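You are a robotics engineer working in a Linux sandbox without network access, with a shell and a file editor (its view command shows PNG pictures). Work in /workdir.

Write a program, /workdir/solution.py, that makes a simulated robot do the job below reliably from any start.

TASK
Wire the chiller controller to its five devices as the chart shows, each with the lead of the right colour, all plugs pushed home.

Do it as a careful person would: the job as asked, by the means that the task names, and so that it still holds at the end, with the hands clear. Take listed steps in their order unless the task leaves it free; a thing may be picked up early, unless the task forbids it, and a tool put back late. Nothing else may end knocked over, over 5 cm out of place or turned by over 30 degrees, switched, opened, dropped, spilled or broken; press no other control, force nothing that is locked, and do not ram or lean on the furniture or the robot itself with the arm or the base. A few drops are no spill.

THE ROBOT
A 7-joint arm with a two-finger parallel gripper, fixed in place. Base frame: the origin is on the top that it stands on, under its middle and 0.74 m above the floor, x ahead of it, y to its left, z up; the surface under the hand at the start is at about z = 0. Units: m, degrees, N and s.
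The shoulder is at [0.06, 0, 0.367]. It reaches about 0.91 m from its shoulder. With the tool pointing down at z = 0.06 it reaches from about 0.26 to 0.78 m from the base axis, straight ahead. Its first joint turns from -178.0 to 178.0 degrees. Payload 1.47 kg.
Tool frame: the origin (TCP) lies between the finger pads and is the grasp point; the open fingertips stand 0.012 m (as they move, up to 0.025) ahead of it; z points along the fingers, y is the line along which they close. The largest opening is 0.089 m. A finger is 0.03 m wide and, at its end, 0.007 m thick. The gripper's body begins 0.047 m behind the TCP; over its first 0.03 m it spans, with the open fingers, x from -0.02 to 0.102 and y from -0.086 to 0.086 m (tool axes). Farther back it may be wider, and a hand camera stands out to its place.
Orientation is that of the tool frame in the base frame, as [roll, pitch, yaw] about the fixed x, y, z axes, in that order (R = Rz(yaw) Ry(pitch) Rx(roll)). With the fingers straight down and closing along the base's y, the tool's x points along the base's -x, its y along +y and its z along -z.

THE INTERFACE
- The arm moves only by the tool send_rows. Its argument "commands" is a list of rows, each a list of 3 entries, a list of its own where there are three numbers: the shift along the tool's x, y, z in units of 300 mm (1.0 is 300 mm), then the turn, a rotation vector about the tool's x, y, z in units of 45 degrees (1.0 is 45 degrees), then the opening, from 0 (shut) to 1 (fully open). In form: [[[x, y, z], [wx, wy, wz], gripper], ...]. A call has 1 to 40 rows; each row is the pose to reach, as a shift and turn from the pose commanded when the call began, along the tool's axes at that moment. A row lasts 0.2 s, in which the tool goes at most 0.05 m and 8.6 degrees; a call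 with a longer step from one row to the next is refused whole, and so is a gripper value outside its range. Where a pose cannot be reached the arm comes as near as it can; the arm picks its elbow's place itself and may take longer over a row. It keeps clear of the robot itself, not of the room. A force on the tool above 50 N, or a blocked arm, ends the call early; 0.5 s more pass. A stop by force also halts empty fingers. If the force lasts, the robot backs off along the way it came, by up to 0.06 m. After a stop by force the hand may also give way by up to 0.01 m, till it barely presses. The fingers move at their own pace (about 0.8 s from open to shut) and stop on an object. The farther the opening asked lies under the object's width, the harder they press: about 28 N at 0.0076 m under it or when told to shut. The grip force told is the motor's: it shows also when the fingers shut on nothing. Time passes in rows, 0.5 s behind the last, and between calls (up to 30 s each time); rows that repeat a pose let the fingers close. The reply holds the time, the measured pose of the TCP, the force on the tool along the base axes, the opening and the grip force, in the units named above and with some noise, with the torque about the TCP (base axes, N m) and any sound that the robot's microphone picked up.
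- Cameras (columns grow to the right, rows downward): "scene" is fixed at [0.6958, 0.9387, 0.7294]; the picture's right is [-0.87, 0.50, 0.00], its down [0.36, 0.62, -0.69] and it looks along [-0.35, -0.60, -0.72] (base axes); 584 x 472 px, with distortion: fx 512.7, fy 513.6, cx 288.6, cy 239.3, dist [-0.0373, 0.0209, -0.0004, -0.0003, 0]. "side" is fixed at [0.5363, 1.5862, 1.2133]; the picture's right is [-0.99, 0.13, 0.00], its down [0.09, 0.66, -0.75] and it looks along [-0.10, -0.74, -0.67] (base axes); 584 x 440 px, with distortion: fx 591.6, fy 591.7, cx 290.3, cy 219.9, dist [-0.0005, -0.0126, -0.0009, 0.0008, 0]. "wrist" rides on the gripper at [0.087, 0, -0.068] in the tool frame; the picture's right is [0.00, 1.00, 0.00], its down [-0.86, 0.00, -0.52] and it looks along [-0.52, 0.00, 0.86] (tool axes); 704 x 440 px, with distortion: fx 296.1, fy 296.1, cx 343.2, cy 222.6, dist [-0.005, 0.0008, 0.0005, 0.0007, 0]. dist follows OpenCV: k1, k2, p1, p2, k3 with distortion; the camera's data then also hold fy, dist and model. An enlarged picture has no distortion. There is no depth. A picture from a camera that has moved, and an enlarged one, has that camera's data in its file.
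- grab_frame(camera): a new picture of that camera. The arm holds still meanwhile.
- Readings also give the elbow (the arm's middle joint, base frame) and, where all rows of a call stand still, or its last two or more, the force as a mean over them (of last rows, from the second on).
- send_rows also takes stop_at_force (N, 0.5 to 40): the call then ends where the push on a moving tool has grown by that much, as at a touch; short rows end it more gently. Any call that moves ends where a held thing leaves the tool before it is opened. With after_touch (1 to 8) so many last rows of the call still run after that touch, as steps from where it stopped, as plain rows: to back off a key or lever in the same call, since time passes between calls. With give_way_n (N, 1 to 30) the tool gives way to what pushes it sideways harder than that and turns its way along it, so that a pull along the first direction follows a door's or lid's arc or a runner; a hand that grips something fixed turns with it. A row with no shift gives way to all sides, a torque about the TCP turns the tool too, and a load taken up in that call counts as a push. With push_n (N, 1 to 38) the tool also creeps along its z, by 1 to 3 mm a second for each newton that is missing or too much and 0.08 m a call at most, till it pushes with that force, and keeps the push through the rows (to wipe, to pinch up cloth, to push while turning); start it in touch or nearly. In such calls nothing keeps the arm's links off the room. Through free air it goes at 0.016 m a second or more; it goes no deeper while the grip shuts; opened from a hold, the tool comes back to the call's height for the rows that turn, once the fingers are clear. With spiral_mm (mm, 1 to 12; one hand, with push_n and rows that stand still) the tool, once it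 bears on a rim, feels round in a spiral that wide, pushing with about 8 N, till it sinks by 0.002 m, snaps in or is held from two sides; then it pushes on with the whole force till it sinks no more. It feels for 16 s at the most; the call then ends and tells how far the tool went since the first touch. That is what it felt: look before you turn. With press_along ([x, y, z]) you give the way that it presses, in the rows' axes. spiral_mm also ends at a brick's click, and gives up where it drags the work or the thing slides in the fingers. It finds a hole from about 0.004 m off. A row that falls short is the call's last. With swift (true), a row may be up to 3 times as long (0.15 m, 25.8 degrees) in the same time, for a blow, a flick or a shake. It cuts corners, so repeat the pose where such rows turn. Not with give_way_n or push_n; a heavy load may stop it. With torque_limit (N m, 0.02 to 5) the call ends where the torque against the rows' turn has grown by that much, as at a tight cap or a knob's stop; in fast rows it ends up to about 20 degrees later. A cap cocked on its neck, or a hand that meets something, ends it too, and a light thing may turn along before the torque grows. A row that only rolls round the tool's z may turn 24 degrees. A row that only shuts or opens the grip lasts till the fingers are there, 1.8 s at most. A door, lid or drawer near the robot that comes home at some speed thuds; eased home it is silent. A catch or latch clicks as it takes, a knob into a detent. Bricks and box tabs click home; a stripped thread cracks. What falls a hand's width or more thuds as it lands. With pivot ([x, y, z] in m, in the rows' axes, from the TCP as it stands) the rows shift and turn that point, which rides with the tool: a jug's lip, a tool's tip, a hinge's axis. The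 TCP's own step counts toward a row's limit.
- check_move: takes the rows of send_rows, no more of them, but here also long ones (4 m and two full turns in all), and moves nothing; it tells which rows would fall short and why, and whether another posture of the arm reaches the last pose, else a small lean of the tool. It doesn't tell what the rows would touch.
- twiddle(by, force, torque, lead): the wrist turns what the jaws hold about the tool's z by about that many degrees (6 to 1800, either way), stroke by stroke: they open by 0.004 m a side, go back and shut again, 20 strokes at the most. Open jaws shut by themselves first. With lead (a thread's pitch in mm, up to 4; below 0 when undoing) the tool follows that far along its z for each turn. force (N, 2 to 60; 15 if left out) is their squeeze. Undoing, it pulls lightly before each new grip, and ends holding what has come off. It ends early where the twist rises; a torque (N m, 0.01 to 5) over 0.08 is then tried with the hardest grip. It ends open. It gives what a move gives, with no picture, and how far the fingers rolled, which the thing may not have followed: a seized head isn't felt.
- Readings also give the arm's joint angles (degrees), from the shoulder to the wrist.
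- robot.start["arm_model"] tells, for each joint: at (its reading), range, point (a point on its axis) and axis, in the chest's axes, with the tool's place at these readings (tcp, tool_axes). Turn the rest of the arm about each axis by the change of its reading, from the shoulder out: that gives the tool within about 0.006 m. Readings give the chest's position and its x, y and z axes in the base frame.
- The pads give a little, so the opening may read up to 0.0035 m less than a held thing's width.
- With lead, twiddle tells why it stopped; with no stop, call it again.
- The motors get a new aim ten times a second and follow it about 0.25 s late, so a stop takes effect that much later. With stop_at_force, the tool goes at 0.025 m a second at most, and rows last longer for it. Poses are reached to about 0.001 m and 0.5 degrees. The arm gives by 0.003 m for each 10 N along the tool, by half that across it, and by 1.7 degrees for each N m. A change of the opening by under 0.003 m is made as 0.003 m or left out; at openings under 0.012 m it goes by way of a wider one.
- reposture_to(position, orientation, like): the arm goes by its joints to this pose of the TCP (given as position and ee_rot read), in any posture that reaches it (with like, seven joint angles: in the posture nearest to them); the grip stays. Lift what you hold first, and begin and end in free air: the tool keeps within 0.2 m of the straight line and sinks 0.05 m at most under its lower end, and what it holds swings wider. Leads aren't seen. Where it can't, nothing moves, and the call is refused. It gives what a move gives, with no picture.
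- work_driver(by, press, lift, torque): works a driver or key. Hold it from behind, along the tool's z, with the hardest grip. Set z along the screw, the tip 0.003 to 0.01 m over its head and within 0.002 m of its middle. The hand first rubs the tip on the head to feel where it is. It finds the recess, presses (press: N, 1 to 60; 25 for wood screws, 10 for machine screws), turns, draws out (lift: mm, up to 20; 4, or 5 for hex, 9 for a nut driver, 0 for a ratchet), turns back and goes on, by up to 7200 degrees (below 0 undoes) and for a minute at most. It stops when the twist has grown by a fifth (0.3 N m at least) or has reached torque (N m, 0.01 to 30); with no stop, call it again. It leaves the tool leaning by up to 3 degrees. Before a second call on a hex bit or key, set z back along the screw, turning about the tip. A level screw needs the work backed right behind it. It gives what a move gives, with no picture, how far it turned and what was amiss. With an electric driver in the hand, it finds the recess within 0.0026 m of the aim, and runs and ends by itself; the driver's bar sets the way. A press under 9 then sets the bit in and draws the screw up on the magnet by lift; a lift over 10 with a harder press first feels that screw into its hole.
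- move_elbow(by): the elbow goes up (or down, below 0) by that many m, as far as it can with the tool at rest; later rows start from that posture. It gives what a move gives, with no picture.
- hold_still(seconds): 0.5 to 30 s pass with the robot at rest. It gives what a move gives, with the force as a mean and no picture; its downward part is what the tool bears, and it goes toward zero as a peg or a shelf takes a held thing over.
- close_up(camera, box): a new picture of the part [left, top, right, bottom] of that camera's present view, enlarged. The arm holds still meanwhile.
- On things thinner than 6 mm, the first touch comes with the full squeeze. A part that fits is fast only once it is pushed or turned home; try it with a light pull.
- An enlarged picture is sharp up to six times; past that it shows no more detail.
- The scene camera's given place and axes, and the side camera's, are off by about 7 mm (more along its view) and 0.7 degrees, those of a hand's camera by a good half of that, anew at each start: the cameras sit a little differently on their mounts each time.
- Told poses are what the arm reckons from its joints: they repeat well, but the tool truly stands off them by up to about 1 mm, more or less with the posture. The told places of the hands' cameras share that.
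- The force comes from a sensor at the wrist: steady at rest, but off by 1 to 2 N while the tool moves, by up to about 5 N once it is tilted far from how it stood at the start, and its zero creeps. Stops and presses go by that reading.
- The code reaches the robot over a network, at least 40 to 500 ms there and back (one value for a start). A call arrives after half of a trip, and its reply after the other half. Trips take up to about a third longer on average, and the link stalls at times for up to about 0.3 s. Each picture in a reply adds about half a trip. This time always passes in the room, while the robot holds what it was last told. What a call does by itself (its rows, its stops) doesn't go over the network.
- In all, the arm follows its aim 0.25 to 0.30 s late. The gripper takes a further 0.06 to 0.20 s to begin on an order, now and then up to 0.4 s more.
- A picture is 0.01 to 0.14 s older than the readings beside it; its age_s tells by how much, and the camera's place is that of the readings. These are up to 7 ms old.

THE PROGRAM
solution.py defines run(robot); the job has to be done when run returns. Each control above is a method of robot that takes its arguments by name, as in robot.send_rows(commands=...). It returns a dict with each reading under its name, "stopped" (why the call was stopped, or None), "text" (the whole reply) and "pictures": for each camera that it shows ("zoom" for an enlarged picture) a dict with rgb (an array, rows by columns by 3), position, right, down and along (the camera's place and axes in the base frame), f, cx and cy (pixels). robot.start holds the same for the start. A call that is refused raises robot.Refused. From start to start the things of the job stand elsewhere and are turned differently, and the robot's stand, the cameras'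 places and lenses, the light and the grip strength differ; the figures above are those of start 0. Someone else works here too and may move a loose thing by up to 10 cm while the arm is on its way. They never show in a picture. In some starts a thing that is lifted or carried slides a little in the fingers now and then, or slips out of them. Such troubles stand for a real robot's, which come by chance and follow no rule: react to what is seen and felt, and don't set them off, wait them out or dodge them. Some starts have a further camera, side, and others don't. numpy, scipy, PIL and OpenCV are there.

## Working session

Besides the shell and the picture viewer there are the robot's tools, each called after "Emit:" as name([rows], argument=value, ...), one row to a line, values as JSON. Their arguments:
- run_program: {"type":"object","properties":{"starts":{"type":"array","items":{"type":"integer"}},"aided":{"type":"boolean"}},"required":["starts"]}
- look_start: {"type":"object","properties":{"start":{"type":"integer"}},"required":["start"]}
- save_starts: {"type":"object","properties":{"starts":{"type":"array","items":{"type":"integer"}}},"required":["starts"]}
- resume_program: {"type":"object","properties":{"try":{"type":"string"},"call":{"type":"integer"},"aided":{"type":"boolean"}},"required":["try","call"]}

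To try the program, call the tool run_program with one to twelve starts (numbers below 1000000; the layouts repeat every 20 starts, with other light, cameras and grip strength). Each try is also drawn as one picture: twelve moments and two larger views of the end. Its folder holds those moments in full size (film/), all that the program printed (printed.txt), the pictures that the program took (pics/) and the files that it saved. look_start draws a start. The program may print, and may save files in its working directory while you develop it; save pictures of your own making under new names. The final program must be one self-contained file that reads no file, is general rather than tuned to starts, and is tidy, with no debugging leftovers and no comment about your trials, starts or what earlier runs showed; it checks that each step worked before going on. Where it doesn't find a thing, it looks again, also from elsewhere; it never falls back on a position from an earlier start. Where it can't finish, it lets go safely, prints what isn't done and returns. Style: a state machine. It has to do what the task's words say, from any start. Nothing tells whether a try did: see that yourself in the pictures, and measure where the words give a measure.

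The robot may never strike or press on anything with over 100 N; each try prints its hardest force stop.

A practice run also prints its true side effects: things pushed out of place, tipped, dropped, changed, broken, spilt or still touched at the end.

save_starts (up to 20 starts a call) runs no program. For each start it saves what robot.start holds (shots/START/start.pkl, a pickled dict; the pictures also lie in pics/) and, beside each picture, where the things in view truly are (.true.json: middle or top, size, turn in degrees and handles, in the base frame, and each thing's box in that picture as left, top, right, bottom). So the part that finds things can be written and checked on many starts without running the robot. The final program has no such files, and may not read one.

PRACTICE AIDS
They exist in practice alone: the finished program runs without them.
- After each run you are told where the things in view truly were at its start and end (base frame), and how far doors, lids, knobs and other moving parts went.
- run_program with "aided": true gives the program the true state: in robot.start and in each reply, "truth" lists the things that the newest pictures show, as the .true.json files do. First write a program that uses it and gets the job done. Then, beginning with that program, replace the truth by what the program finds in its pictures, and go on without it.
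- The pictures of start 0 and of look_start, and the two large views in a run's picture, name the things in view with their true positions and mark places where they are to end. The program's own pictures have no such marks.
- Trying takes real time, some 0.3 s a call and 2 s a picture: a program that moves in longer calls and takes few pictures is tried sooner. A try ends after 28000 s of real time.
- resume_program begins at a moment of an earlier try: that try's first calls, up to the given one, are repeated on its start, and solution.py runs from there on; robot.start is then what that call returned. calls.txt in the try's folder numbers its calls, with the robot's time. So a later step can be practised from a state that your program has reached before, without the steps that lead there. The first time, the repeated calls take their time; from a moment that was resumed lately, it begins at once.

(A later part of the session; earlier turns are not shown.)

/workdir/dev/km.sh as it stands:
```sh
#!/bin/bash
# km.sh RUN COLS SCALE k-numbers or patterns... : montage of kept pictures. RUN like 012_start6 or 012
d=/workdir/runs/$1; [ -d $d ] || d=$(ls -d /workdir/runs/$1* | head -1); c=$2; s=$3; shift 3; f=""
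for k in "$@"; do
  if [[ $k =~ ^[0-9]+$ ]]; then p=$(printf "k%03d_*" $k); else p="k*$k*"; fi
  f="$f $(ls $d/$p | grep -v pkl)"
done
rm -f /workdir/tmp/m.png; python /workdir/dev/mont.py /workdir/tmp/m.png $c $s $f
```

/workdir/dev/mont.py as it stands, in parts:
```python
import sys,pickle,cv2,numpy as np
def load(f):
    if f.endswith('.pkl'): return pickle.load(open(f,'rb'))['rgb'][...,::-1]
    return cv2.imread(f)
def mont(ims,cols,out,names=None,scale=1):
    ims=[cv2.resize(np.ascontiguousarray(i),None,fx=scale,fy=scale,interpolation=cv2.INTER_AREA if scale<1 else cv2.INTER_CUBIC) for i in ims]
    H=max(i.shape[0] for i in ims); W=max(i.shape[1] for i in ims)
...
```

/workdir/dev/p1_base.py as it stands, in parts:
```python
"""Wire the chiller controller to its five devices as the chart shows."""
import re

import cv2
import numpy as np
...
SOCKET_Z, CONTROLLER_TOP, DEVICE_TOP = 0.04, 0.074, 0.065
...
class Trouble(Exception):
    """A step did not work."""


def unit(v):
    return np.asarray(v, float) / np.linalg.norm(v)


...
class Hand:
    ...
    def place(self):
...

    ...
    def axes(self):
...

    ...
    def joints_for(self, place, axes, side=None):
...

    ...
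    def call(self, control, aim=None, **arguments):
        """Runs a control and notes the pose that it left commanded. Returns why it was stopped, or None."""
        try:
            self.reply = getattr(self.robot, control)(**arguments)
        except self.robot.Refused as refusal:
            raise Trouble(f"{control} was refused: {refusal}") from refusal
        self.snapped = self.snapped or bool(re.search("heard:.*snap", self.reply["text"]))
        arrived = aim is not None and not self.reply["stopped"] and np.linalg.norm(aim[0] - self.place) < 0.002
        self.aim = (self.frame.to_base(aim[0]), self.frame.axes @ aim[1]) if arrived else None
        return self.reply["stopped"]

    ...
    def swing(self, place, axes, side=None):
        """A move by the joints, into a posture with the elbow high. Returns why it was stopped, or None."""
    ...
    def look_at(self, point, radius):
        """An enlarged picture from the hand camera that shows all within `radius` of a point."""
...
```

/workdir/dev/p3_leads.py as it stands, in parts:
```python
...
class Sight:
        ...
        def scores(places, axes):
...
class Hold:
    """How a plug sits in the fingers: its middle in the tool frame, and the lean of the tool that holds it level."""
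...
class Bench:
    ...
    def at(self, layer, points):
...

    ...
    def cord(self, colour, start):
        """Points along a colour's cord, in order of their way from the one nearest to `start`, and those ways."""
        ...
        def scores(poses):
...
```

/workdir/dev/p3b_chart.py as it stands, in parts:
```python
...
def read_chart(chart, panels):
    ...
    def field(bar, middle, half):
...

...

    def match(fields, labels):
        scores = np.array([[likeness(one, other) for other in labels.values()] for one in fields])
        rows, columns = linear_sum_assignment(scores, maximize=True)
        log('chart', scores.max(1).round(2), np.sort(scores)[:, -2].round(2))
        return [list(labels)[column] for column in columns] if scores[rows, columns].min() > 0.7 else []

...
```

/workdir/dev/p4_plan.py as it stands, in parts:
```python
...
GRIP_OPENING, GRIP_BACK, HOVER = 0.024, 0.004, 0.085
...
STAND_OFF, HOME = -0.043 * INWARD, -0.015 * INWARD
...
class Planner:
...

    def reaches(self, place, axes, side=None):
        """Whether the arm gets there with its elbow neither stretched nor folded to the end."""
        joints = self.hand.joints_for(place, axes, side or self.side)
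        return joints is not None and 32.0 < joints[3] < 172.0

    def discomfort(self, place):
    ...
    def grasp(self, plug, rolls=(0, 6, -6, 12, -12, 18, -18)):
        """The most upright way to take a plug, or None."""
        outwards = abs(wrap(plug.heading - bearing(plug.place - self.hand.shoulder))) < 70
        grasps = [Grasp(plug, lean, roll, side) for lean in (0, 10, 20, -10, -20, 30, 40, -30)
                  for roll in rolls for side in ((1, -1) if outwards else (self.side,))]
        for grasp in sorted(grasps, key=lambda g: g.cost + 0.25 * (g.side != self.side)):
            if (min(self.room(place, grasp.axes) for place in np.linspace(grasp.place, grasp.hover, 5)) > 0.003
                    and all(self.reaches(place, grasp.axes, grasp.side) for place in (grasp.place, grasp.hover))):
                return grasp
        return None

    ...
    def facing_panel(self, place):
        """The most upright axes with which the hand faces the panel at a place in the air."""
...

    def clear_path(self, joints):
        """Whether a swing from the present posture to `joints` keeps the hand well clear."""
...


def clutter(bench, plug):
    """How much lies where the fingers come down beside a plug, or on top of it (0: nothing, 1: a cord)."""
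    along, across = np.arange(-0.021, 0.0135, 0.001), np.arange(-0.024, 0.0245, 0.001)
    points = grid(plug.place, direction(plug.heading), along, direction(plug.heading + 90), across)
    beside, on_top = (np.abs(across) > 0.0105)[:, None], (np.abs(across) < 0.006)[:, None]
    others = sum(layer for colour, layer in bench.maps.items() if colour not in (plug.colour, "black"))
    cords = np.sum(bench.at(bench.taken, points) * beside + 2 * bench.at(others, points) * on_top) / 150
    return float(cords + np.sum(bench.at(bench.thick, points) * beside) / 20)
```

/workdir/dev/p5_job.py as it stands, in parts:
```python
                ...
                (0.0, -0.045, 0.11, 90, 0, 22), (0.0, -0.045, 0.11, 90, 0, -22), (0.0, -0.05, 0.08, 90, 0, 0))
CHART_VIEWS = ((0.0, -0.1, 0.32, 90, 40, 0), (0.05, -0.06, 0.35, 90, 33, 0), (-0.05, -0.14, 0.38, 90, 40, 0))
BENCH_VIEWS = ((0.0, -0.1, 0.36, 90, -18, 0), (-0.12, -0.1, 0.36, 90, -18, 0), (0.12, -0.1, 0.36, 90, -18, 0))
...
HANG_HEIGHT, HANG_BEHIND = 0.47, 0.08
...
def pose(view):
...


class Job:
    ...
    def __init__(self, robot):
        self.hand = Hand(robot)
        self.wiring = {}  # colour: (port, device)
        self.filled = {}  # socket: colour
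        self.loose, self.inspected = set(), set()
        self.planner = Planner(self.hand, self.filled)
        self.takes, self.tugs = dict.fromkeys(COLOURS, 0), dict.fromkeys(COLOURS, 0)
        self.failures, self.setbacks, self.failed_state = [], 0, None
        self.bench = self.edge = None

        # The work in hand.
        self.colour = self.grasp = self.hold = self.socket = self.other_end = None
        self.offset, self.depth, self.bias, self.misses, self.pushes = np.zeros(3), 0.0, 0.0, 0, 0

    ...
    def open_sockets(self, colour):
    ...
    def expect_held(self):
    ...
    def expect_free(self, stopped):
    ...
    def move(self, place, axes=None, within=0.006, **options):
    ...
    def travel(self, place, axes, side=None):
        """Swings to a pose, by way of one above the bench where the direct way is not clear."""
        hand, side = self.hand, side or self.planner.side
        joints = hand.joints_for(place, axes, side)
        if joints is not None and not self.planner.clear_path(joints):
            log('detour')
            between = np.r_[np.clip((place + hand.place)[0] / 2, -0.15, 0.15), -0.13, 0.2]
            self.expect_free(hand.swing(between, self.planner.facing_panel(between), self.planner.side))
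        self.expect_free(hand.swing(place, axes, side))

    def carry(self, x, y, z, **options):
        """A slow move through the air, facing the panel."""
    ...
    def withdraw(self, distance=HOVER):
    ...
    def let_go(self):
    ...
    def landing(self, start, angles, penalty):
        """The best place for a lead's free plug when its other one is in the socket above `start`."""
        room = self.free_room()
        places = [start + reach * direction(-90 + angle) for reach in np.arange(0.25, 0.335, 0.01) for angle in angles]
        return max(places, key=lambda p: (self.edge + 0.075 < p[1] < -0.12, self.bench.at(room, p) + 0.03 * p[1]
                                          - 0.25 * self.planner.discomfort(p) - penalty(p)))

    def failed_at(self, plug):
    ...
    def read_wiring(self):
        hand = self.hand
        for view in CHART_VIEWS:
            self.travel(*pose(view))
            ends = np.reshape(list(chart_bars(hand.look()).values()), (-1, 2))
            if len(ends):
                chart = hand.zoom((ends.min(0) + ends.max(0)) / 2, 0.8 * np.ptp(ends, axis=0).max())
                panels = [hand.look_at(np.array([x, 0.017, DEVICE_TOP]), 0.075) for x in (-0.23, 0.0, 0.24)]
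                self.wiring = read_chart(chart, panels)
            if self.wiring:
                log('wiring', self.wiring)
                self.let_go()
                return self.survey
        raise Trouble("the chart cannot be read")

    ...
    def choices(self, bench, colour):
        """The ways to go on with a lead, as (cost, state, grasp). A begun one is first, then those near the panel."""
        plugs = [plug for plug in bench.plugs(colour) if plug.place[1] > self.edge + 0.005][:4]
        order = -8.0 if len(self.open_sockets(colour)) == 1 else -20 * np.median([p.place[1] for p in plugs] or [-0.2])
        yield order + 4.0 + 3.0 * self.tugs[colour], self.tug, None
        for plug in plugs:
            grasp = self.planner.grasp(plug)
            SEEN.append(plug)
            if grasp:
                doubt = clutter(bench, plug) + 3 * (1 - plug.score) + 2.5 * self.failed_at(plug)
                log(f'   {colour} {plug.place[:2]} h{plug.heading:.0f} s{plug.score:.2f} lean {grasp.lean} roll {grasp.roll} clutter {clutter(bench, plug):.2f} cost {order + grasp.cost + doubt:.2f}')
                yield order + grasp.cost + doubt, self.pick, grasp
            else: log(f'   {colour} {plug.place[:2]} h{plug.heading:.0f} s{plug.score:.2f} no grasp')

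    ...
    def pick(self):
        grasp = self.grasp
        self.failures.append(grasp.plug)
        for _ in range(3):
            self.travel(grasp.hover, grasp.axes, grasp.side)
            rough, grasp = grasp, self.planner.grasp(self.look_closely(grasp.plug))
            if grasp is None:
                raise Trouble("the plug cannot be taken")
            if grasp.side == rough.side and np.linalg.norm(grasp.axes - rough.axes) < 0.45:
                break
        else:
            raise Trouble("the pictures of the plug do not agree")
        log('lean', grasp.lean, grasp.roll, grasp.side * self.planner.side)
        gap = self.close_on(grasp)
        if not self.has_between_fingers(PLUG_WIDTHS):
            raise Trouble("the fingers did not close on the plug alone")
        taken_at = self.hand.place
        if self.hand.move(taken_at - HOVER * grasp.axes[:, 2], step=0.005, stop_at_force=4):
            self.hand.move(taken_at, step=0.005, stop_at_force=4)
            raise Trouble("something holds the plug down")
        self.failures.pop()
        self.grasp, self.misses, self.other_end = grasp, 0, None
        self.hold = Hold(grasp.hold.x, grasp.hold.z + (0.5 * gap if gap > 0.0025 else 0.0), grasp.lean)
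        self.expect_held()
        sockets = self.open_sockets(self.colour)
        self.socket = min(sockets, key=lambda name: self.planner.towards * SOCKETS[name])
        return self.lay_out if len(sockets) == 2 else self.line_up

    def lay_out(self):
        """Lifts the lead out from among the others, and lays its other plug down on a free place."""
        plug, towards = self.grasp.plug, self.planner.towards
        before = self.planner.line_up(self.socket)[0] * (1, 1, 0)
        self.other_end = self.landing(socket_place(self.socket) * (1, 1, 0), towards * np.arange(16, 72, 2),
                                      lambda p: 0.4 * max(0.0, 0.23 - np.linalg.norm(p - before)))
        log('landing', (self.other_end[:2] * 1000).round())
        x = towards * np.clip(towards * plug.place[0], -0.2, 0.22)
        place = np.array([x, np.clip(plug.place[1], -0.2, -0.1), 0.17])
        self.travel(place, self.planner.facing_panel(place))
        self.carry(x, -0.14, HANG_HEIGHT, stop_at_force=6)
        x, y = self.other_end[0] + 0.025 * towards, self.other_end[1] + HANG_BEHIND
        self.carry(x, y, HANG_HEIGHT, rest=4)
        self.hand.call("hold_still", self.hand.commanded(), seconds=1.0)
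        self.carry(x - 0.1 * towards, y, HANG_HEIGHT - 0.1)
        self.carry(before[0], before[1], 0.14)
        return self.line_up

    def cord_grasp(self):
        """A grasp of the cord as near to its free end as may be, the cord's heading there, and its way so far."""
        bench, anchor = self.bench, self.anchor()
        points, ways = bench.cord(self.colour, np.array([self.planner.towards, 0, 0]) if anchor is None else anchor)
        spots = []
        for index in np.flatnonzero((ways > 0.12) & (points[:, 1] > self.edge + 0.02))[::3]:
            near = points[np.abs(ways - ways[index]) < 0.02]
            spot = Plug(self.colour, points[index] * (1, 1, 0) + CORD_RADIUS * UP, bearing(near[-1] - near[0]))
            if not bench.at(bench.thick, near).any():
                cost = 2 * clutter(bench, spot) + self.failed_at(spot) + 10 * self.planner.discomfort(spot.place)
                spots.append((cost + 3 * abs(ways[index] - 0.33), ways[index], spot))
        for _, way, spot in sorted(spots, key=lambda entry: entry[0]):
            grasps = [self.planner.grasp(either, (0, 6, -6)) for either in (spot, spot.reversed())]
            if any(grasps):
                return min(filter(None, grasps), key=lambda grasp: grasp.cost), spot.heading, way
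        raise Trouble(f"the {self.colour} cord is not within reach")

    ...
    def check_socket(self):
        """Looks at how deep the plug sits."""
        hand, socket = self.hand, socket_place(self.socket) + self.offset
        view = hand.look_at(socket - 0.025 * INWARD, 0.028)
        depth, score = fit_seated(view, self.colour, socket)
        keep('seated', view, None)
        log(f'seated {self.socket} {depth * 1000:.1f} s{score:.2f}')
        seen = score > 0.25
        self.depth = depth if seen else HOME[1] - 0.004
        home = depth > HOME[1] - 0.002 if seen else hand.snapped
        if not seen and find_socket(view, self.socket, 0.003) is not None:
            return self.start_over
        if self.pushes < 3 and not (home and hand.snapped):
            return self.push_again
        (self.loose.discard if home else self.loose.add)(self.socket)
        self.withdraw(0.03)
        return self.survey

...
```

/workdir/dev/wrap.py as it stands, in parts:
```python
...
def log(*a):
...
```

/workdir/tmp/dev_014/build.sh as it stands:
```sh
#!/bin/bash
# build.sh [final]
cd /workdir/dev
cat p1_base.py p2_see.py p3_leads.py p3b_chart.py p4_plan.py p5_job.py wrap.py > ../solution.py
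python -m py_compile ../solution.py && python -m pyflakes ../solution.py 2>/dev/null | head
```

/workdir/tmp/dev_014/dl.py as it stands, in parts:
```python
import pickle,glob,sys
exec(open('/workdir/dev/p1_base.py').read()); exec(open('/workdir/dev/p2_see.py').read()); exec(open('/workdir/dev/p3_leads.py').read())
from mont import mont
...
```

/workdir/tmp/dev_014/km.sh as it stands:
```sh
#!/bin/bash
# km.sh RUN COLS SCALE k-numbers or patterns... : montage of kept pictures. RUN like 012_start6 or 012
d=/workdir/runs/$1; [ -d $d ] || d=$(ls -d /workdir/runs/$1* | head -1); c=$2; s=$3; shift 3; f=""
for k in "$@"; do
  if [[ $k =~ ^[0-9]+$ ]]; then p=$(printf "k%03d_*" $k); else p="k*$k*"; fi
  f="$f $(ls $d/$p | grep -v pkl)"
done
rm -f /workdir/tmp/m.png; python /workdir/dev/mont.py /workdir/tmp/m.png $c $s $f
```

```bash
cd /workdir; python - <<'E'
def edit(p, pairs):
    s=open(p).read()
    for old,new in pairs:
        assert s.count(old)==1,(p,old,s.count(old)); s=s.replace(old,new)
    open(p,'w').write(s)

edit('dev/p1_base.py',[
('import re\n','import re\nfrom contextlib import suppress\n'),
('''    """A step did not work."""
''','''    """A step did not work."""


class Refusal(Trouble):
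    """The robot did not accept a call, and nothing moved."""
'''),
('raise Trouble(f"{control} was refused','raise Refusal(f"{control} was refused'),
])
edit('dev/p3b_chart.py',[
('if scores[rows, columns].min() > 0.7 else []','if np.sum(scores[rows, columns] < 0.8) < 2 else []'),
('''    def match(fields, labels):
''','''    def match(fields, labels):
        """The label for each field. One unclear field gets the label that is left over."""
'''),
])
edit('dev/p4_plan.py',[
('''    def reaches(self, place, axes, side=None):
        """Whether the arm gets there with its elbow neither stretched nor folded to the end."""
        joints = self.hand.joints_for(place, axes, side or self.side)
        return joints is not None and 32.0 < joints[3] < 172.0
''','''    def reaches(self, place, axes, side=None, fold=172.0):
        """Whether the arm gets there with its elbow neither stretched nor folded by more than `fold`."""
        joints = self.hand.joints_for(place, axes, side or self.side)
        return joints is not None and 32.0 < joints[3] < fold
'''),
('''                    and all(self.reaches(place, grasp.axes, grasp.side) for place in (grasp.place, grasp.hover))):
''','''                    and self.reaches(grasp.place, grasp.axes, grasp.side, fold=162.0)
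                    and self.reaches(grasp.hover, grasp.axes, grasp.side)):
'''),
('''    return float(cords + np.sum(bench.at(bench.thick, points) * beside) / 20)
''','''    return float(cords + np.sum(bench.at(bench.thick, points) * beside) / 20)


def pinned(bench, plug, colours):
    """How close behind a plug its cord runs under a lead of one of these colours (0: far or not at all, 1: at once)."""
    points, ways = bench.cord(plug.colour, plug.place)
    clear = 0.15
    for colour in colours if len(points) else ():
        crossed = bench.at(cv2.dilate(bench.maps[colour], np.ones((11, 11), np.uint8)), points) > 0.5
        boot = (ways < 0.036) & (colour == "black")
        clear = ways[crossed & ~boot].min(initial=clear)
    return 1.0 - clear / 0.15
'''),
])
edit('dev/p5_job.py',[
('CHART_VIEWS = ((0.0, -0.1, 0.32, 90, 40, 0), (0.05, -0.06, 0.35, 90, 33, 0), (-0.05, -0.14, 0.38, 90, 40, 0))',
 '''LABEL_VIEW = (0.0, -0.1, 0.32, 90, 40, 0)
CHART_VIEWS = ((0.0, -0.05, 0.36, 90, 32, 0), (0.05, -0.02, 0.39, 90, 27, 0), (-0.05, -0.12, 0.38, 90, 38, 0))'''),
('''        for view in CHART_VIEWS:
''','''        self.travel(*pose(LABEL_VIEW))
        panels = [hand.look_at(np.array([x, 0.017, DEVICE_TOP]), 0.075) for x in (-0.23, 0.0, 0.24)]
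        for view in CHART_VIEWS:
'''),
('''                panels = [hand.look_at(np.array([x, 0.017, DEVICE_TOP]), 0.075) for x in (-0.23, 0.0, 0.24)]
                self.wiring''','''                self.wiring'''),
('''        """Swings to a pose, by way of one above the bench where the direct way is not clear."""
        hand, side = self.hand, side or self.planner.side
        joints = hand.joints_for(place, axes, side)
        if joints is not None and not self.planner.clear_path(joints):
            log('detour')
            between = np.r_[np.clip((place + hand.place)[0] / 2, -0.15, 0.15), -0.13, 0.2]
            self.expect_free(hand.swing(between, self.planner.facing_panel(between), self.planner.side))
        self.expect_free(hand.swing(place, axes, side))
''','''        """Swings to a pose, by way of one above the bench where the direct way is not clear or is refused."""
        hand, side = self.hand, side or self.planner.side
        joints = hand.joints_for(place, axes, side)
        if joints is None or self.planner.clear_path(joints):
            with suppress(Refusal):
                self.expect_free(hand.swing(place, axes, side))
                return
        log('detour')
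        between = np.r_[np.clip((place + hand.place)[0] / 2, -0.15, 0.15), -0.13, 0.2]
        self.expect_free(hand.swing(between, self.planner.facing_panel(between), self.planner.side))
        self.expect_free(hand.swing(place, axes, side))
'''),
('self.edge + 0.075 < p[1]','self.edge + 0.095 < p[1]'),
('''        order = -8.0 if len(self.open_sockets(colour)) == 1 else -20 * np.median([p.place[1] for p in plugs] or [-0.2])
        yield order + 4.0 + 3.0 * self.tugs[colour], self.tug, None
''','''        begun = len(self.open_sockets(colour)) == 1
        order = -8.0 if begun else -20 * np.median([plug.place[1] for plug in plugs] or [-0.2])
        on_top = set() if begun else set(self.filled.values())
        yield order + 5.0 + 3.0 * self.tugs[colour], self.tug, None
'''),
('''                doubt = clutter(bench, plug) + 3 * (1 - plug.score) + 2.5 * self.failed_at(plug)
''','''                doubt = (clutter(bench, plug) + 3.5 * pinned(bench, plug, on_top) + 3 * (1 - plug.score)
                         + 2.5 * self.failed_at(plug))
'''),
("clutter {clutter(bench, plug):.2f} cost","clutter {clutter(bench, plug):.2f} pinned {pinned(bench, plug, on_top):.2f} cost"),
('''        taken_at = self.hand.place
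        if self.hand.move(taken_at - HOVER * grasp.axes[:, 2], step=0.005, stop_at_force=4):
            self.hand.move(taken_at, step=0.005, stop_at_force=4)
            raise Trouble("something holds the plug down")
        self.failures.pop()
        self.grasp, self.misses, self.other_end = grasp, 0, None
        self.hold = Hold(grasp.hold.x, grasp.hold.z + (0.5 * gap if gap > 0.0025 else 0.0), grasp.lean)
        self.expect_held()
''','''        self.failures.pop()
        self.grasp, self.misses, self.other_end = grasp, 0, None
        self.hold = Hold(grasp.hold.x, grasp.hold.z + (0.5 * gap if gap > 0.0025 else 0.0), grasp.lean)
        self.withdraw(0.012)
        if self.hand.move(grasp.hover, step=0.005, stop_at_force=4):
            return self.put_back
        self.expect_held()
'''),
('''        self.carry(x, -0.14, HANG_HEIGHT, stop_at_force=6)
''','''        place = np.array([x, -0.14, HANG_HEIGHT])
        if self.hand.move(place, self.planner.facing_panel(place), step=0.018, stop_at_force=5):
            return self.put_back
'''),
('seconds=1.0)','seconds=2.5)'),
('''    def cord_grasp(self):
''','''    def put_back(self):
        """Returns a plug whose cord is caught to where it lay, and counts that against taking it again."""
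        grasp = self.grasp
        self.expect_held()
        self.failures.append(grasp.plug)
        if self.hand.place[2] > grasp.hover[2] + 0.01:
            self.travel(grasp.hover, grasp.axes, grasp.side)
        self.hand.move(grasp.place, step=0.005, stop_at_force=5)
        self.let_go()
        raise Trouble(f"the {self.colour} lead is caught")

    def cord_grasp(self):
'''),
('''        if self.pushes < 3 and not (home and hand.snapped):
''','''        sure = hand.snapped and (depth > HOME[1] - 0.001 or not seen)
        if not sure and self.pushes < (2 if home else 3):
'''),
])
E
dev/build.sh; grep -n "def carry" -A5 dev/p5_job.py; grep -n "self.carry" dev/p5_job.py
```

```text
94:    def carry(self, x, y, z, **options):
95-        """A slow move through the air, facing the panel."""
96-        place = np.array([x, y, z])
97-        self.move(place, self.planner.facing_panel(place), within=0.1, step=0.018, **options)
98-
99-    def withdraw(self, distance=HOVER):
302:        self.carry(x, y, HANG_HEIGHT, rest=4)
304:        self.carry(x - 0.1 * towards, y, HANG_HEIGHT - 0.1)
305:        self.carry(before[0], before[1], 0.14)
```

Emit:
run_program(starts=[42,43,29,31,34,46,39,24])

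```text
start 42: the program ran to its end; ended at 825 s after 434 calls; force stops 0; side effects: none; picture: runs/022_start42/film.png
truly, at the start (base frame, m): red lead middle [0.423, 0.47, 0.003]; red plug middle [0.578, 0.626, 0.007], turned -44.0 degrees; red plug middle [0.269, 0.313, 0.007], turned -44.0 degrees; blue lead middle [0.248, 0.409, 0.005]; blue plug middle [0.356, 0.593, 0.007], turned 175.0 degrees; blue plug middle [0.097, 0.251, 0.007], turned -48.0 degrees; black lead middle [0.469, 0.44, 0.003]; black plug middle [0.614, 0.605, 0.007], turned -42.0 degrees; black plug middle [0.322, 0.277, 0.007], turned 138.0 degrees; green lead middle [0.314, 0.475, 0.004]; green plug middle [0.459, 0.64, 0.007], turned -43.0 degrees; green plug middle [0.179, 0.303, 0.007], turned 155.0 degrees; yellow lead middle [0.357, 0.301, 0.003]; yellow plug middle [0.512, 0.457, 0.007], turned 135.0 degrees; yellow plug middle [0.203, 0.145, 0.007], turned -45.0 degrees
truly, at the end (base frame, m): red lead middle [0.503, 0.555, 0.021]; red plug middle [0.642, 0.552, 0.04], turned 45.0 degrees; red plug middle [0.491, 0.4, 0.04], turned 46.0 degrees; blue lead middle [0.408, 0.475, 0.027]; blue plug middle [0.555, 0.465, 0.04], turned 51.0 degrees; blue plug middle [0.434, 0.344, 0.041], turned -127.0 degrees; black lead middle [0.318, 0.377, 0.016]; black plug middle [0.323, 0.232, 0.04], turned 42.0 degrees; black plug middle [0.462, 0.372, 0.039], turned 54.0 degrees; green lead middle [0.237, 0.299, 0.02]; green plug middle [0.378, 0.287, 0.04], turned -136.0 degrees; green plug middle [0.27, 0.178, 0.04], turned -135.0 degrees; yellow lead middle [0.243, 0.279, 0.018]; yellow plug middle [0.406, 0.315, 0.04], turned 44.0 degrees; yellow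 plug middle [0.21, 0.119, 0.04], turned 45.0 degrees
put_back: the green lead is caught
All five leads are wired and pushed home.

start 43: the program ran to its end; ended at 701 s after 361 calls; force stops 0; side effects: none; picture: runs/022_start43/film.png
truly, at the start (base frame, m): red lead middle [0.441, 0.322, 0.003]; red plug middle [0.596, 0.477, 0.007], turned -45.0 degrees; red plug middle [0.285, 0.166, 0.007], turned -44.0 degrees; blue lead middle [0.339, 0.29, 0.003]; blue plug middle [0.444, 0.483, 0.007], turned -33.0 degrees; blue plug middle [0.226, 0.102, 0.007], turned 149.0 degrees; black lead middle [0.515, 0.329, 0.003]; black plug middle [0.662, 0.493, 0.007], turned -42.0 degrees; black plug middle [0.367, 0.166, 0.007], turned 138.0 degrees; green lead middle [0.446, 0.461, 0.005]; green plug middle [0.612, 0.604, 0.007], turned -45.0 degrees; green plug middle [0.271, 0.329, 0.007], turned 127.0 degrees; yellow lead middle [0.366, 0.328, 0.006]; yellow plug middle [0.535, 0.468, 0.007], turned 140.0 degrees; yellow plug middle [0.187, 0.201, 0.007], turned -54.0 degrees
truly, at the end (base frame, m): red lead middle [0.564, 0.478, 0.019]; red plug middle [0.714, 0.481, 0.04], turned 44.0 degrees; red plug middle [0.562, 0.329, 0.04], turned 44.0 degrees; blue lead middle [0.488, 0.412, 0.021]; blue plug middle [0.627, 0.395, 0.04], turned -137.0 degrees; blue plug middle [0.505, 0.273, 0.04], turned -134.0 degrees; black lead middle [0.385, 0.302, 0.017]; black plug middle [0.534, 0.301, 0.04], turned -134.0 degrees; black plug middle [0.393, 0.161, 0.04], turned -138.0 degrees; green lead middle [0.316, 0.241, 0.021]; green plug middle [0.34, 0.108, 0.04], turned -140.0 degrees; green plug middle [0.449, 0.216, 0.04],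 turned -133.0 degrees; yellow lead middle [0.313, 0.212, 0.024]; yellow plug middle [0.281, 0.048, 0.04], turned 49.0 degrees; yellow plug middle [0.477, 0.244, 0.04], turned 46.0 degrees
All five leads are wired and pushed home.

start 29: the program ran to its end; ended at 779 s after 401 calls; force stops 0; side effects: none; picture: runs/022_start29/film.png
truly, at the start (base frame, m): red lead middle [0.426, 0.224, 0.003]; red plug middle [0.581, 0.38, 0.007], turned -45.0 degrees; red plug middle [0.271, 0.069, 0.007], turned -44.0 degrees; blue lead middle [0.327, 0.273, 0.003]; blue plug middle [0.473, 0.438, 0.007], turned 138.0 degrees; blue plug middle [0.183, 0.107, 0.007], turned -41.0 degrees; black lead middle [0.523, 0.288, 0.003]; black plug middle [0.661, 0.459, 0.007], turned -39.0 degrees; black plug middle [0.383, 0.118, 0.007], turned 141.0 degrees; green lead middle [0.499, 0.395, 0.005]; green plug middle [0.664, 0.539, 0.007], turned -50.0 degrees; green plug middle [0.339, 0.244, 0.007], turned 138.0 degrees; yellow lead middle [0.426, 0.314, 0.004]; yellow plug middle [0.56, 0.486, 0.007], turned -29.0 degrees; yellow plug middle [0.27, 0.16, 0.007], turned 134.0 degrees; wiring chart middle [0.815, 0.133, 0.133], turned -138.0 degrees
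truly, at the end (base frame, m): red lead middle [0.605, 0.446, 0.017]; red plug middle [0.597, 0.294, 0.04], turned -134.0 degrees; red plug middle [0.748, 0.446, 0.04], turned -135.0 degrees; blue lead middle [0.522, 0.375, 0.02]; blue plug middle [0.662, 0.359, 0.04], turned -40.0 degrees; blue plug middle [0.541, 0.237, 0.04], turned -137.0 degrees; black lead middle [0.42, 0.267, 0.017]; black plug middle [0.569, 0.266, 0.04], turned -134.0 degrees; black plug middle [0.429, 0.126, 0.039], turned -141.0 degrees; green lead middle [0.353, 0.207, 0.02]; green plug middle [0.376, 0.073, 0.04], turned 52.0 degrees; green plug middle [0.484, 0.181, 0.04], turned -136.0 degrees; yellow lead middle [0.348, 0.176, 0.023]; yellow plug middle [0.316, 0.013, 0.04], turned -137.0 degrees; yellow plug middle [0.512, 0.209, 0.04], turned -128.0 degrees
put_back: the green lead is caught
All five leads are wired and pushed home.

start 31: the program ran to its end; ended at 661 s after 372 calls; force stops 0; side effects: none; picture: runs/022_start31/film.png
truly, at the start (base frame, m): red lead middle [0.39, 0.172, 0.004]; red plug middle [0.546, 0.325, 0.007], turned -40.0 degrees; red plug middle [0.222, 0.03, 0.007], turned 131.0 degrees; blue lead middle [0.339, 0.281, 0.007]; blue plug middle [0.464, 0.461, 0.007], turned -40.0 degrees; blue plug middle [0.212, 0.102, 0.007], turned 143.0 degrees; black lead middle [0.535, 0.297, 0.003]; black plug middle [0.676, 0.466, 0.007], turned -40.0 degrees; black plug middle [0.392, 0.13, 0.007], turned 140.0 degrees; green lead middle [0.408, 0.325, 0.003]; green plug middle [0.566, 0.477, 0.007], turned -46.0 degrees; green plug middle [0.242, 0.181, 0.007], turned 131.0 degrees; yellow lead middle [0.448, 0.25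, 0.004]; yellow plug middle [0.576, 0.428, 0.007], turned 140.0 degrees; yellow plug middle [0.317, 0.074, 0.007], turned -43.0 degrees
truly, at the end (base frame, m): red lead middle [0.598, 0.443, 0.022]; red plug middle [0.749, 0.446, 0.04], turned -133.0 degrees; red plug middle [0.597, 0.294, 0.04], turned 45.0 degrees; blue lead middle [0.525, 0.378, 0.02]; blue plug middle [0.662, 0.359, 0.04], turned -128.0 degrees; blue plug middle [0.541, 0.237, 0.04], turned -133.0 degrees; black lead middle [0.435, 0.277, 0.018]; black plug middle [0.429, 0.126, 0.04], turned 49.0 degrees; black plug middle [0.569, 0.266, 0.04], turned 44.0 degrees; green lead middle [0.357, 0.209, 0.019]; green plug middle [0.376, 0.073, 0.04], turned 42.0 degrees; green plug middle [0.484, 0.181, 0.04], turned 39.0 degrees; yellow lead middle [0.348, 0.172, 0.018]; yellow plug middle [0.512, 0.209, 0.04], turned 46.0 degrees; yellow plug middle [0.316, 0.013, 0.04], turned 46.0 degrees; wiring chart middle [0.749, 0.071, 0.133], turned -133.0 degrees
lay_out: reposture_to was refused: it found no way there; nothing moved
All five leads are wired and pushed home.

start 34: the program ran to its end; ended at 751 s after 361 calls; force stops 0; side effects: none; picture: runs/022_start34/film.png
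truly, at the start (base frame, m): red lead middle [0.379, 0.31, 0.003]; red plug middle [0.525, 0.474, 0.007], turned -41.0 degrees; red plug middle [0.232, 0.146, 0.007], turned -41.0 degrees; blue lead middle [0.347, 0.512, 0.003]; blue plug middle [0.505, 0.665, 0.007], turned 134.0 degrees; blue plug middle [0.189, 0.36, 0.007], turned -46.0 degrees; black lead middle [0.504, 0.408, 0.003]; black plug middle [0.65, 0.573, 0.007], turned -42.0 degrees; black plug middle [0.356, 0.246, 0.007], turned 138.0 degrees; green lead middle [0.313, 0.414, 0.003]; green plug middle [0.478, 0.56, 0.007], turned -49.0 degrees; green plug middle [0.147, 0.271, 0.007], turned 131.0 degrees; yellow lead middle [0.411, 0.423, 0.003]; yellow plug middle [0.563, 0.582, 0.007], turned 136.0 degrees; yellow plug middle [0.259, 0.265, 0.007], turned -44.0 degrees
truly, at the end (base frame, m): red lead middle [0.529, 0.514, 0.019]; red plug middle [0.678, 0.517, 0.04], turned 44.0 degrees; red plug middle [0.526, 0.365, 0.04], turned 57.0 degrees; blue lead middle [0.454, 0.448, 0.02]; blue plug middle [0.47, 0.308, 0.04], turned 47.0 degrees; blue plug middle [0.591, 0.43, 0.04], turned 116.0 degrees; black lead middle [0.354, 0.342, 0.018]; black plug middle [0.358, 0.196, 0.04], turned 43.0 degrees; black plug middle [0.498, 0.336, 0.04], turned -142.0 degrees; green lead middle [0.282, 0.278, 0.02]; green plug middle [0.305, 0.143, 0.04], turned 47.0 degrees; green plug middle [0.413, 0.252, 0.04], turned 45.0 degrees; yellow lead middle [0.278, 0.247, 0.023]; yellow plug middle [0.245, 0.083, 0.04], turned -136.0 degrees; yellow plug middle [0.442, 0.28, 0.04], turned 92.0 degrees; wiring chart middle [0.682, 0.146, 0.133], turned -133.0 degrees
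All five leads are wired and pushed home.

start 46: the program ran to its end; ended at 1051 s after 531 calls; force stops 0; side effects: none; picture: runs/022_start46/film.png
truly, at the start (base frame, m): red lead middle [0.356, -0.517, 0.003]; red plug middle [0.201, -0.361, 0.007], turned 45.0 degrees; red plug middle [0.511, -0.673, 0.007], turned 45.0 degrees; blue lead middle [0.26, -0.598, 0.003]; blue plug middle [0.085, -0.465, 0.007], turned -128.0 degrees; blue plug middle [0.435, -0.731, 0.007], turned 53.0 degrees; black lead middle [0.287, -0.379, 0.003]; black plug middle [0.125, -0.23, 0.007], turned 47.0 degrees; black plug middle [0.447, -0.53, 0.007], turned -133.0 degrees; green lead middle [0.168, -0.434, 0.004]; green plug middle [0.024, -0.269, 0.007], turned 41.0 degrees; green plug middle [0.314, -0.598, 0.007], turned -129.0 degrees; yellow lead middle [0.223, -0.486, 0.003]; yellow plug middle [0.09, -0.311, 0.007], turned -139.0 degrees; yellow plug middle [0.36, -0.657, 0.007], turned 46.0 degrees
truly, at the end (base frame, m): red lead middle [0.151, -0.35, 0.024]; red plug middle [0.306, -0.357, 0.04], turned 108.0 degrees; red plug middle [0.155, -0.206, 0.04], turned 126.0 degrees; blue lead middle [0.224, -0.429, 0.02]; blue plug middle [0.364, -0.414, 0.04], turned 33.0 degrees; blue plug middle [0.242, -0.292, 0.04], turned 138.0 degrees; black lead middle [0.332, -0.527, 0.016]; black plug middle [0.475, -0.526, 0.04], turned 3.0 degrees; black plug middle [0.335, -0.386, 0.039], turned 142.0 degrees; green lead middle [0.398, -0.605, 0.021]; green plug middle [0.529, -0.579, 0.04], turned -45.0 degrees; green plug middle [0.42, -0.471, 0.04], turned 98.0 degrees; yellow lead middle [0.419, -0.591, 0.025]; yellow plug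 middle [0.392, -0.443, 0.04], turned 140.0 degrees; yellow plug middle [0.588, -0.639, 0.04], turned 132.0 degrees
put_back: the yellow lead is caught
put_back: the yellow lead is caught
pick: the fingers did not close on the plug alone
put_back: the green lead is caught
put_back: the green lead is caught
put_back: the green lead is caught
put_back: the green lead is caught
put_back: the green lead is caught
All five leads are wired and pushed home.

start 39: the program ran to its end; ended at 851 s after 398 calls; force stops 0; side effects: none; picture: runs/022_start39/film.png
truly, at the start (base frame, m): red lead middle [0.417, 0.233, 0.003]; red plug middle [0.573, 0.388, 0.007], turned 135.0 degrees; red plug middle [0.263, 0.075, 0.007], turned -41.0 degrees; blue lead middle [0.307, 0.221, 0.004]; blue plug middle [0.419, 0.41, 0.007], turned -74.0 degrees; blue plug middle [0.194, 0.033, 0.007], turned 149.0 degrees; black lead middle [0.53, 0.306, 0.003]; black plug middle [0.68, 0.467, 0.007], turned -43.0 degrees; black plug middle [0.378, 0.148, 0.007], turned 137.0 degrees; green lead middle [0.336, 0.309, 0.003]; green plug middle [0.512, 0.44, 0.007], turned -54.0 degrees; green plug middle [0.158, 0.18, 0.007], turned 126.0 degrees; yellow lead middle [0.403, 0.261, 0.004]; yellow plug middle [0.55, 0.423, 0.007], turned -45.0 degrees; yellow plug middle [0.288, 0.077, 0.008], turned 166.0 degrees
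truly, at the end (base frame, m): red lead middle [0.564, 0.408, 0.019]; red plug middle [0.714, 0.411, 0.04], turned 42.0 degrees; red plug middle [0.562, 0.259, 0.04], turned 79.0 degrees; blue lead middle [0.5, 0.352, 0.024]; blue plug middle [0.626, 0.324, 0.04], turned 75.0 degrees; blue plug middle [0.505, 0.203, 0.04], turned -137.0 degrees; black lead middle [0.389, 0.236, 0.017]; black plug middle [0.394, 0.09, 0.04], turned 22.0 degrees; black plug middle [0.533, 0.23, 0.04], turned -138.0 degrees; green lead middle [0.326, 0.176, 0.02]; green plug middle [0.341, 0.037, 0.04], turned -141.0 degrees; green plug middle [0.449, 0.146, 0.04], turned -131.0 degrees; yellow lead middle [0.311, 0.138, 0.022]; yellow plug middle [0.477, 0.174, 0.04], turned -107.0 degrees; yellow plug middle [0.281, -0.023, 0.04], turned 45.0 degrees
put_back: the green lead is caught
All five leads are wired and pushed home.

start 24: the program ran to its end; ended at 794 s after 380 calls; force stops 0; side effects: none; picture: runs/022_start24/film.png
truly, at the start (base frame, m): red lead middle [0.398, 0.281, 0.003]; red plug middle [0.553, 0.436, 0.007], turned -45.0 degrees; red plug middle [0.243, 0.125, 0.007], turned -45.0 degrees; blue lead middle [0.269, 0.278, 0.003]; blue plug middle [0.387, 0.464, 0.007], turned 147.0 degrees; blue plug middle [0.152, 0.093, 0.007], turned -32.0 degrees; black lead middle [0.47, 0.301, 0.003]; black plug middle [0.633, 0.448, 0.007], turned -48.0 degrees; black plug middle [0.306, 0.155, 0.007], turned 132.0 degrees; green lead middle [0.448, 0.41, 0.003]; green plug middle [0.609, 0.56, 0.007], turned -49.0 degrees; green plug middle [0.286, 0.262, 0.007], turned 133.0 degrees; yellow lead middle [0.391, 0.334, 0.003];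 yellow plug middle [0.56, 0.474, 0.007], turned 123.0 degrees; yellow plug middle [0.233, 0.182, 0.007], turned -46.0 degrees; wiring chart middle [0.601, -0.016, 0.133], turned -136.0 degrees
truly, at the end (base frame, m): red lead middle [0.528, 0.443, 0.019]; red plug middle [0.678, 0.446, 0.04], turned -10.0 degrees; red plug middle [0.526, 0.294, 0.04], turned -140.0 degrees; blue lead middle [0.452, 0.376, 0.02]; blue plug middle [0.592, 0.359, 0.04], turned 41.0 degrees; blue plug middle [0.47, 0.237, 0.04], turned -136.0 degrees; black lead middle [0.354, 0.271, 0.017]; black plug middle [0.358, 0.126, 0.04], turned -122.0 degrees; black plug middle [0.498, 0.266, 0.04], turned -138.0 degrees; green lead middle [0.283, 0.208, 0.021]; green plug middle [0.305, 0.073, 0.04], turned 46.0 degrees; green plug middle [0.413, 0.181, 0.04], turned 44.0 degrees; yellow lead middle [0.277, 0.174, 0.023]; yellow plug middle [0.442, 0.209, 0.04], turned 46.0 degrees; yellow plug middle [0.245, 0.012, 0.04], turned 44.0 degrees
All five leads are wired and pushed home.
```

```bash
cd /workdir; cp solution.py tmp/sol_022.py; python dev/an.py 022 | cut -c1-150 | grep -v "landed"; grep -B3 -A3 REFUSED runs/022_start31/log.txt | cut -c1-200
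```

```text
== 022_start24 match [0.87, 0.71] chart [0.97, 0.9] miny -271 snap<=22 n10 seat -14.9 F 2.7
    k007 pick black at [ 162. -220.] h39 moved [-2. -3.] s 0.48 0.48 0.25
    k043 green hold -4.0 20.4 0 -> -4.0 20.6 -8.7 s0.69
    k043 green put down [ 30. -110.]
== 022_start29 match [0.85, 0.68] chart [0.98, 0.89] miny -250 snap<=27 n9 seat -21.8 F 2.9
    k003 black lean 20 0 1
    k013 red lean 20 0 1
    k016 seated PUMP -21.8 s0.89
    k016 red again w 7.3
    k016 push_home  #126 ['out of reach, approached as far as the arm can: row 8 (row 8: the arm is stretched; short by 0.0 m
    k016 push_home  #128 ['out of reach, approached as far as the arm can: row 5 (row 5: the arm is stretched; short by 0.0 m
    k017 seated PUMP -18.5 s0.75
    k017 red again w 8.4
    k017 push_home  #139 ['out of reach, approached as far as the arm can: row 6 (row 6: the arm is stretched; short by 0.0 m
    k017 push_home  #140 ['out of reach, approached as far as the arm can: row 6 (row 6: the arm is stretched; short by 0.0 m
    k045 pick green at [-300. -135.] h169 moved [ 2. -1.] s 0.63 0.63 0.35
    k045 green lean 30 0 1
    k045 green TROUBLE the green lead is caught
    k047 pick green at [ 128. -165.] h5 moved [-3. -0.] s 0.59 0.59 0.42
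== 022_start31 match [0.85, 0.73] chart [0.97, 0.91] miny -261 snap<=22 n10 seat -14.9 F 1.7
    k002 black lean 20 0 -1
    k002 black TROUBLE reposture_to was refused: it found no way there; nothing moved
    k002 black put down [ -40. -150.]
== 022_start34 match [0.81, 0.73] chart [0.98, 0.89] miny -251 snap<=27 n10 seat -15.5 F 2.2
    k017 pick black at [ 212. -164.] h33 moved [-5. -6.] s 0.42 0.43 0.15
== 022_start39 match [0.87, 0.73] chart [0.96, 0.94] miny -275 snap<=22 n10 seat -15.8 F 13.1
    k042 lay_out  #268 ['stopped in row 2: the force on the tool changed by as much as was asked; the commanded pose now li
    k042 green TROUBLE the green lead is caught
    k044 green lean 20 -6 1
    k045 green put down [ -50. -200.]
    k052 pick green at [ 192. -254.] h28 moved [0. 0.] s 0.64 0.64 0.30
== 022_start42 match [0.83, 0.74] chart [0.98, 0.9] miny -274 snap<=27 n10 seat -16.1 F 4.5
    k022 red lean 30 0 1
    k023 red put down [200. -80.]
    k035 lay_out  #241 ['heard: thud']
    k043 seated 3 -16.1 s0.87
    k043 blue again w 8.4
    k046 green gap 6.5 w 13.5
    k046 lay_out  #306 ['stopped in row 3: the force on the tool changed by as much as was asked; the commanded pose now li
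    k046 green TROUBLE the green lead is caught
    k048 green lean 20 6 1
    k049 green put down [ 30. -110.]
== 022_start43 match [0.85, 0.73] chart [0.97, 0.91] miny -243 snap<=27 n10 seat -14.9 F 1.6
    k002 black lean 20 0 1
    k022 pick  #150 send 13 {'stop_at_force': 3} t299.2 p[ 270.2 -198.7 28.5] F[-0.2 -0.1 0.9] w24.4/0.1 J[ 56 19 -1 160
== 022_start46 match [0.85, 0.73] chart [0.97, 0.92] miny -249 snap<=27 n10 seat -18.2 F 17.1
    k005 seated TEMP -18.2 s0.43
    k005 black again w 8.4
    k028 yellow TROUBLE the yellow lead is caught
    k030 pick yellow at [ -11. -140.] h143 moved [-2. -0.] s 0.61 0.61 0.34
    k030 yellow TROUBLE the yellow lead is caught
    k031 yellow tug yellow at [ 38. -174.] to [ 49. -120.] h164 swing 40 way 0.39 lean 0 0
    k031 tug  #226 ['stopped in row 5: the held thing left the tool; the commanded pose is now the measured one']
    k033 yellow TROUBLE the fingers did not close on the plug alone
    k040 lay_out  #277 ['stopped in row 2: the force on the tool changed by as much as was asked; the commanded pose now li
    k040 green TROUBLE the green lead is caught
    k042 lay_out  #294 ['stopped in row 2: the force on the tool changed by as much as was asked; the commanded pose now li
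    k042 green TROUBLE the green lead is caught
    k054 lay_out  #371 ['stopped in row 2: the force on the tool changed by as much as was asked; the commanded pose now li
    k054 green TROUBLE the green lead is caught
    k056 lay_out  #391 ['stopped in row 2: the force on the tool changed by as much as was asked; the commanded pose now li
    k056 green TROUBLE the green lead is caught
    k058 lay_out  #408 ['stopped in row 1: the force on the tool changed by as much as was asked; the commanded pose now li
    k058 green TROUBLE the green lead is caught
    k059 green tug green at [ 55. -199.] to [-100. -170.] h44 swing 0 way 0.33 lean 0 0
  #39 send 16 {'stop_at_force': 4} t55.5 p[-216.   -76.8  108.6] F[-0.2 -0.5  0. ] w13.5/27.7 J[ 38  56  -2  76  13  29 156] 
STATE lay_out
landing [ 177. -125.]
#40 reposture_to REFUSED it found no way there; nothing moved
detour
#40 reposture_to REFUSED it found no way there; nothing moved
TROUBLE reposture_to was refused: it found no way there; nothing moved
STATE recover
STATE put_down
```

```bash
cd /workdir; awk '/saved k013/,/saved k019/' runs/022_start29/log.txt | cut -c1-200 | sed -n '2,3p;17,75p' | sed "s/'press_along.*}//; s/out of reach, approached as far as the arm can: //"; grep "seated PUMP" runs/022_start29/log.txt
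```

```text
pick red at [309. -86.] h1 moved [-6. -0.] s 0.92 0.92 0.41
lean 20 0 1
  #103 send 17  t219.2 p[-285.9 -129.1  139.9] F[ 0.1 -0.4 -0.3] w14.0/28.1 J[ 41  72   6  42 -20  47 -81] 
STATE line_up
  #104 repo 0  t221.1 p[-260.8 -128.8  124.3] F[ 0.4 -0.5 -0.3] w14.0/27.7 J[ 38  59   3  74   1  18 -97] 
  #105 send 6  t223.0 p[-285.8 -129.1   80.6] F[ 0.1 -0.6 -0.2] w14.0/27.5 J[ 39  71   3  59   0  21 -96] 
  #106 close_up {'camera': 'wrist', 'box': [230, 222, 423, 343]} 
saved k014_before
hold -3.8 24.4 20 -> -3.7 25.0 19.0 s0.92
STATE insert
  #107 send 3  t225.2 p[-285.6  -76.1   90.2] F[ 0.1 -0.3 -0.7] w14.0/27.6 J[ 48  76 -17  48  -6  33 -79] 
  #108 send 6  t227.3 p[-285.5  -54.6   60.9] F[-0.2 -0.6 -0.3] w14.0/28.0 J[ 45  82 -16  42  -6  33 -81] 
  #109 close_up {'camera': 'wrist', 'box': [270, 282, 388, 356]} 
saved k015_socket
socket PUMP [0.1 0. ]
  #110 send 5  t229.5 p[-285.6  -40.8   61. ] F[ 0.1 -0.6 -0.2] w14.0/27.6 J[ 43  82 -15  40  -6  33 -82] 
  #111 send 10 {'push_n': 4.579853358721412,  t232.2 p[-285.5  -34.    61.1] F[ 1.9 -4.5  0.6] w14.0/28.4 J[ 42  83 -1
  #112 send 10 {'push_n': 12.579853358721412,  t234.9 p[-285.9  -31.3   60.9] F[  4.3 -12.9   0. ] w14.0/28.1 J[ 41  84
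touch -22.8 -20.1 bias 0.6 
STATE push_home
  #113 send 10 {'push_n': 17.57985335872141,  t237.6 p[-287.   -29.9   59.6] F[  6.7 -18.    0.7] w14.0/27.2 J[ 41  85 -
push 17 -29.9 
  #114 send 10 {'push_n': 22.57985335872141,  t240.3 p[-286.5  -29.3   59.6] F[  6.6 -22.7   0.5] w14.0/27.5 J[ 40  84 -
push 22 -29.3 
  #115 send 10 {'push_n': 27.57985335872141,  t243.1 p[-286.8  -28.2   58.8] F[ 10.5 -28.4   0.5] w14.0/27.5 J[ 40  86 
push 27 -28.2 
  #116 send 10 {'push_n': 32.57985335872141,  t245.8 p[-287.1  -26.1   58.5] F[ 12.5 -32.7   0.6] w13.6/28.4 J[ 39  87 -1
push 32 -26.1 
  #117 send 6 {'push_n': 1.5798533587214112,  t247.7 p[-286.6  -26.6   57.5] F[-7.8 -1.2 -5.5] w13.6/27.6 J[ 41  84 -
  #118 send 2  t249.6 p[-286.6  -26.6   57.5] F[ 0.4 -0.2  0.1] w23.4/0.0 J[ 41  84 -14  36  -6  34 -84] 
  #119 send 4  t251.1 p[-261.4  -44.4  112.5] F[ 0.1 -0.3 -0.1] w23.4/0.0 J[ 46  66 -16  63  -9  27 -81] 
STATE check_socket
  #120 close_up {'camera': 'wrist', 'box': [252, 150, 408, 247]} 
saved k016_seated
seated PUMP -21.8 s0.89
STATE push_again
  #121 send 4  t253.2 p[-266.2  -53.7  102.2] F[ 0.  -0.8  0.4] w23.4/0.1 J[  31   67    6   58   -1   30 -102] 
  #122 send 15 {'stop_at_force': 4} t256.9 p[-286.8  -53.8   56.7] F[ 0.2 -0.2  0.2] w23.4/0.1 J[  33   84    6   35   -1   36 -102] 
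  #123 send 2  t258.4 p[-286.9  -53.8   56.8] F[ 0.1 -0.3  0.3] w7.3/27.8 J[  33   84    6   35   -1   36 -102] 
again w 7.3
STATE push_home
  #124 send 10 {'push_n': 17.36057872860506,  t261.2 p[-288.2  -53.    55.9] F[  2.4 -18.1   2.3] w7.3/27.8 J[  32   8
push 17 -53.0 
  #125 send 10 {'push_n': 22.36057872860506,  t263.9 p[-288.6  -52.8   55.5] F[  2.9 -23.    2.9] w7.3/28.1 J[  32   
push 22 -52.8 
  #126 send 10 {'push_n': 27.36057872860506,  t266.2 p[-287.8  -52.3   55.5] F[ -3.2 -27.2   0.7] w7.3/28.0 J[  32   
push 27 -52.3 
  #127 send 10 {'push_n': 32.36057872860506,  t268.9 p[-287.5  -52.    55.3] F[ -1.6 -32.5   1.5] w7.3/27.8 J[  32   89
push 32 -52.0 
  #128 send 10 {'push_n': 37.36057872860506,  t270.6 p[-286.7  -48.    54.8] F[ -4.6 -34.9   0.4] w8.4/27.4 J[  32   
push 37 -48.0 
  #129 send 6 {'push_n': 1.3605787286050608,  t272.5 p[-285.   -49.    56.7] F[-1.1 -2.8  0.1] w8.4/27.5 J[  32   83 
  #130 send 2  t273.8 p[-284.8  -47.5   56.7] F[-0.1 -0.6  0.2] w24.1/0.1 J[  32   83    6   37   -1   36 -103] 
  #131 send 5  t275.6 p[-258.5  -46.3  110.9] F[ 0.1 -0.4  0.2] w24.1/0.2 J[  30   65    7   62   -1   29 -103] 
STATE check_socket
  #132 close_up {'camera': 'wrist', 'box': [264, 197, 409, 287]} 
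saved k017_seated
seated PUMP -18.5 s0.75
STATE push_again
  #133 send 2  t277.2 p[-265.2  -49.8  102.6] F[-0.1 -0.5  0.2] w24.1/0.1 J[  30   67    7   58   -1   30 -102] 
  #134 send 15 {'stop_at_force': 4} t280.9 p[-286.   -49.4   56.9] F[ 0.  -0.6  0.2] w24.1/0.0 J[  32   84    7   35   -2   37 -102] 
seated PUMP -21.8 s0.89
seated PUMP -18.5 s0.75
seated PUMP -13.7 s0.71
seated PUMP -15.5 s0.77
```

```bash
cd /workdir; dev/km.sh 022_start46 3 0.72 1 27 29 31 32 34 39 41 43 53 59 60
```

```text
(no output)
```

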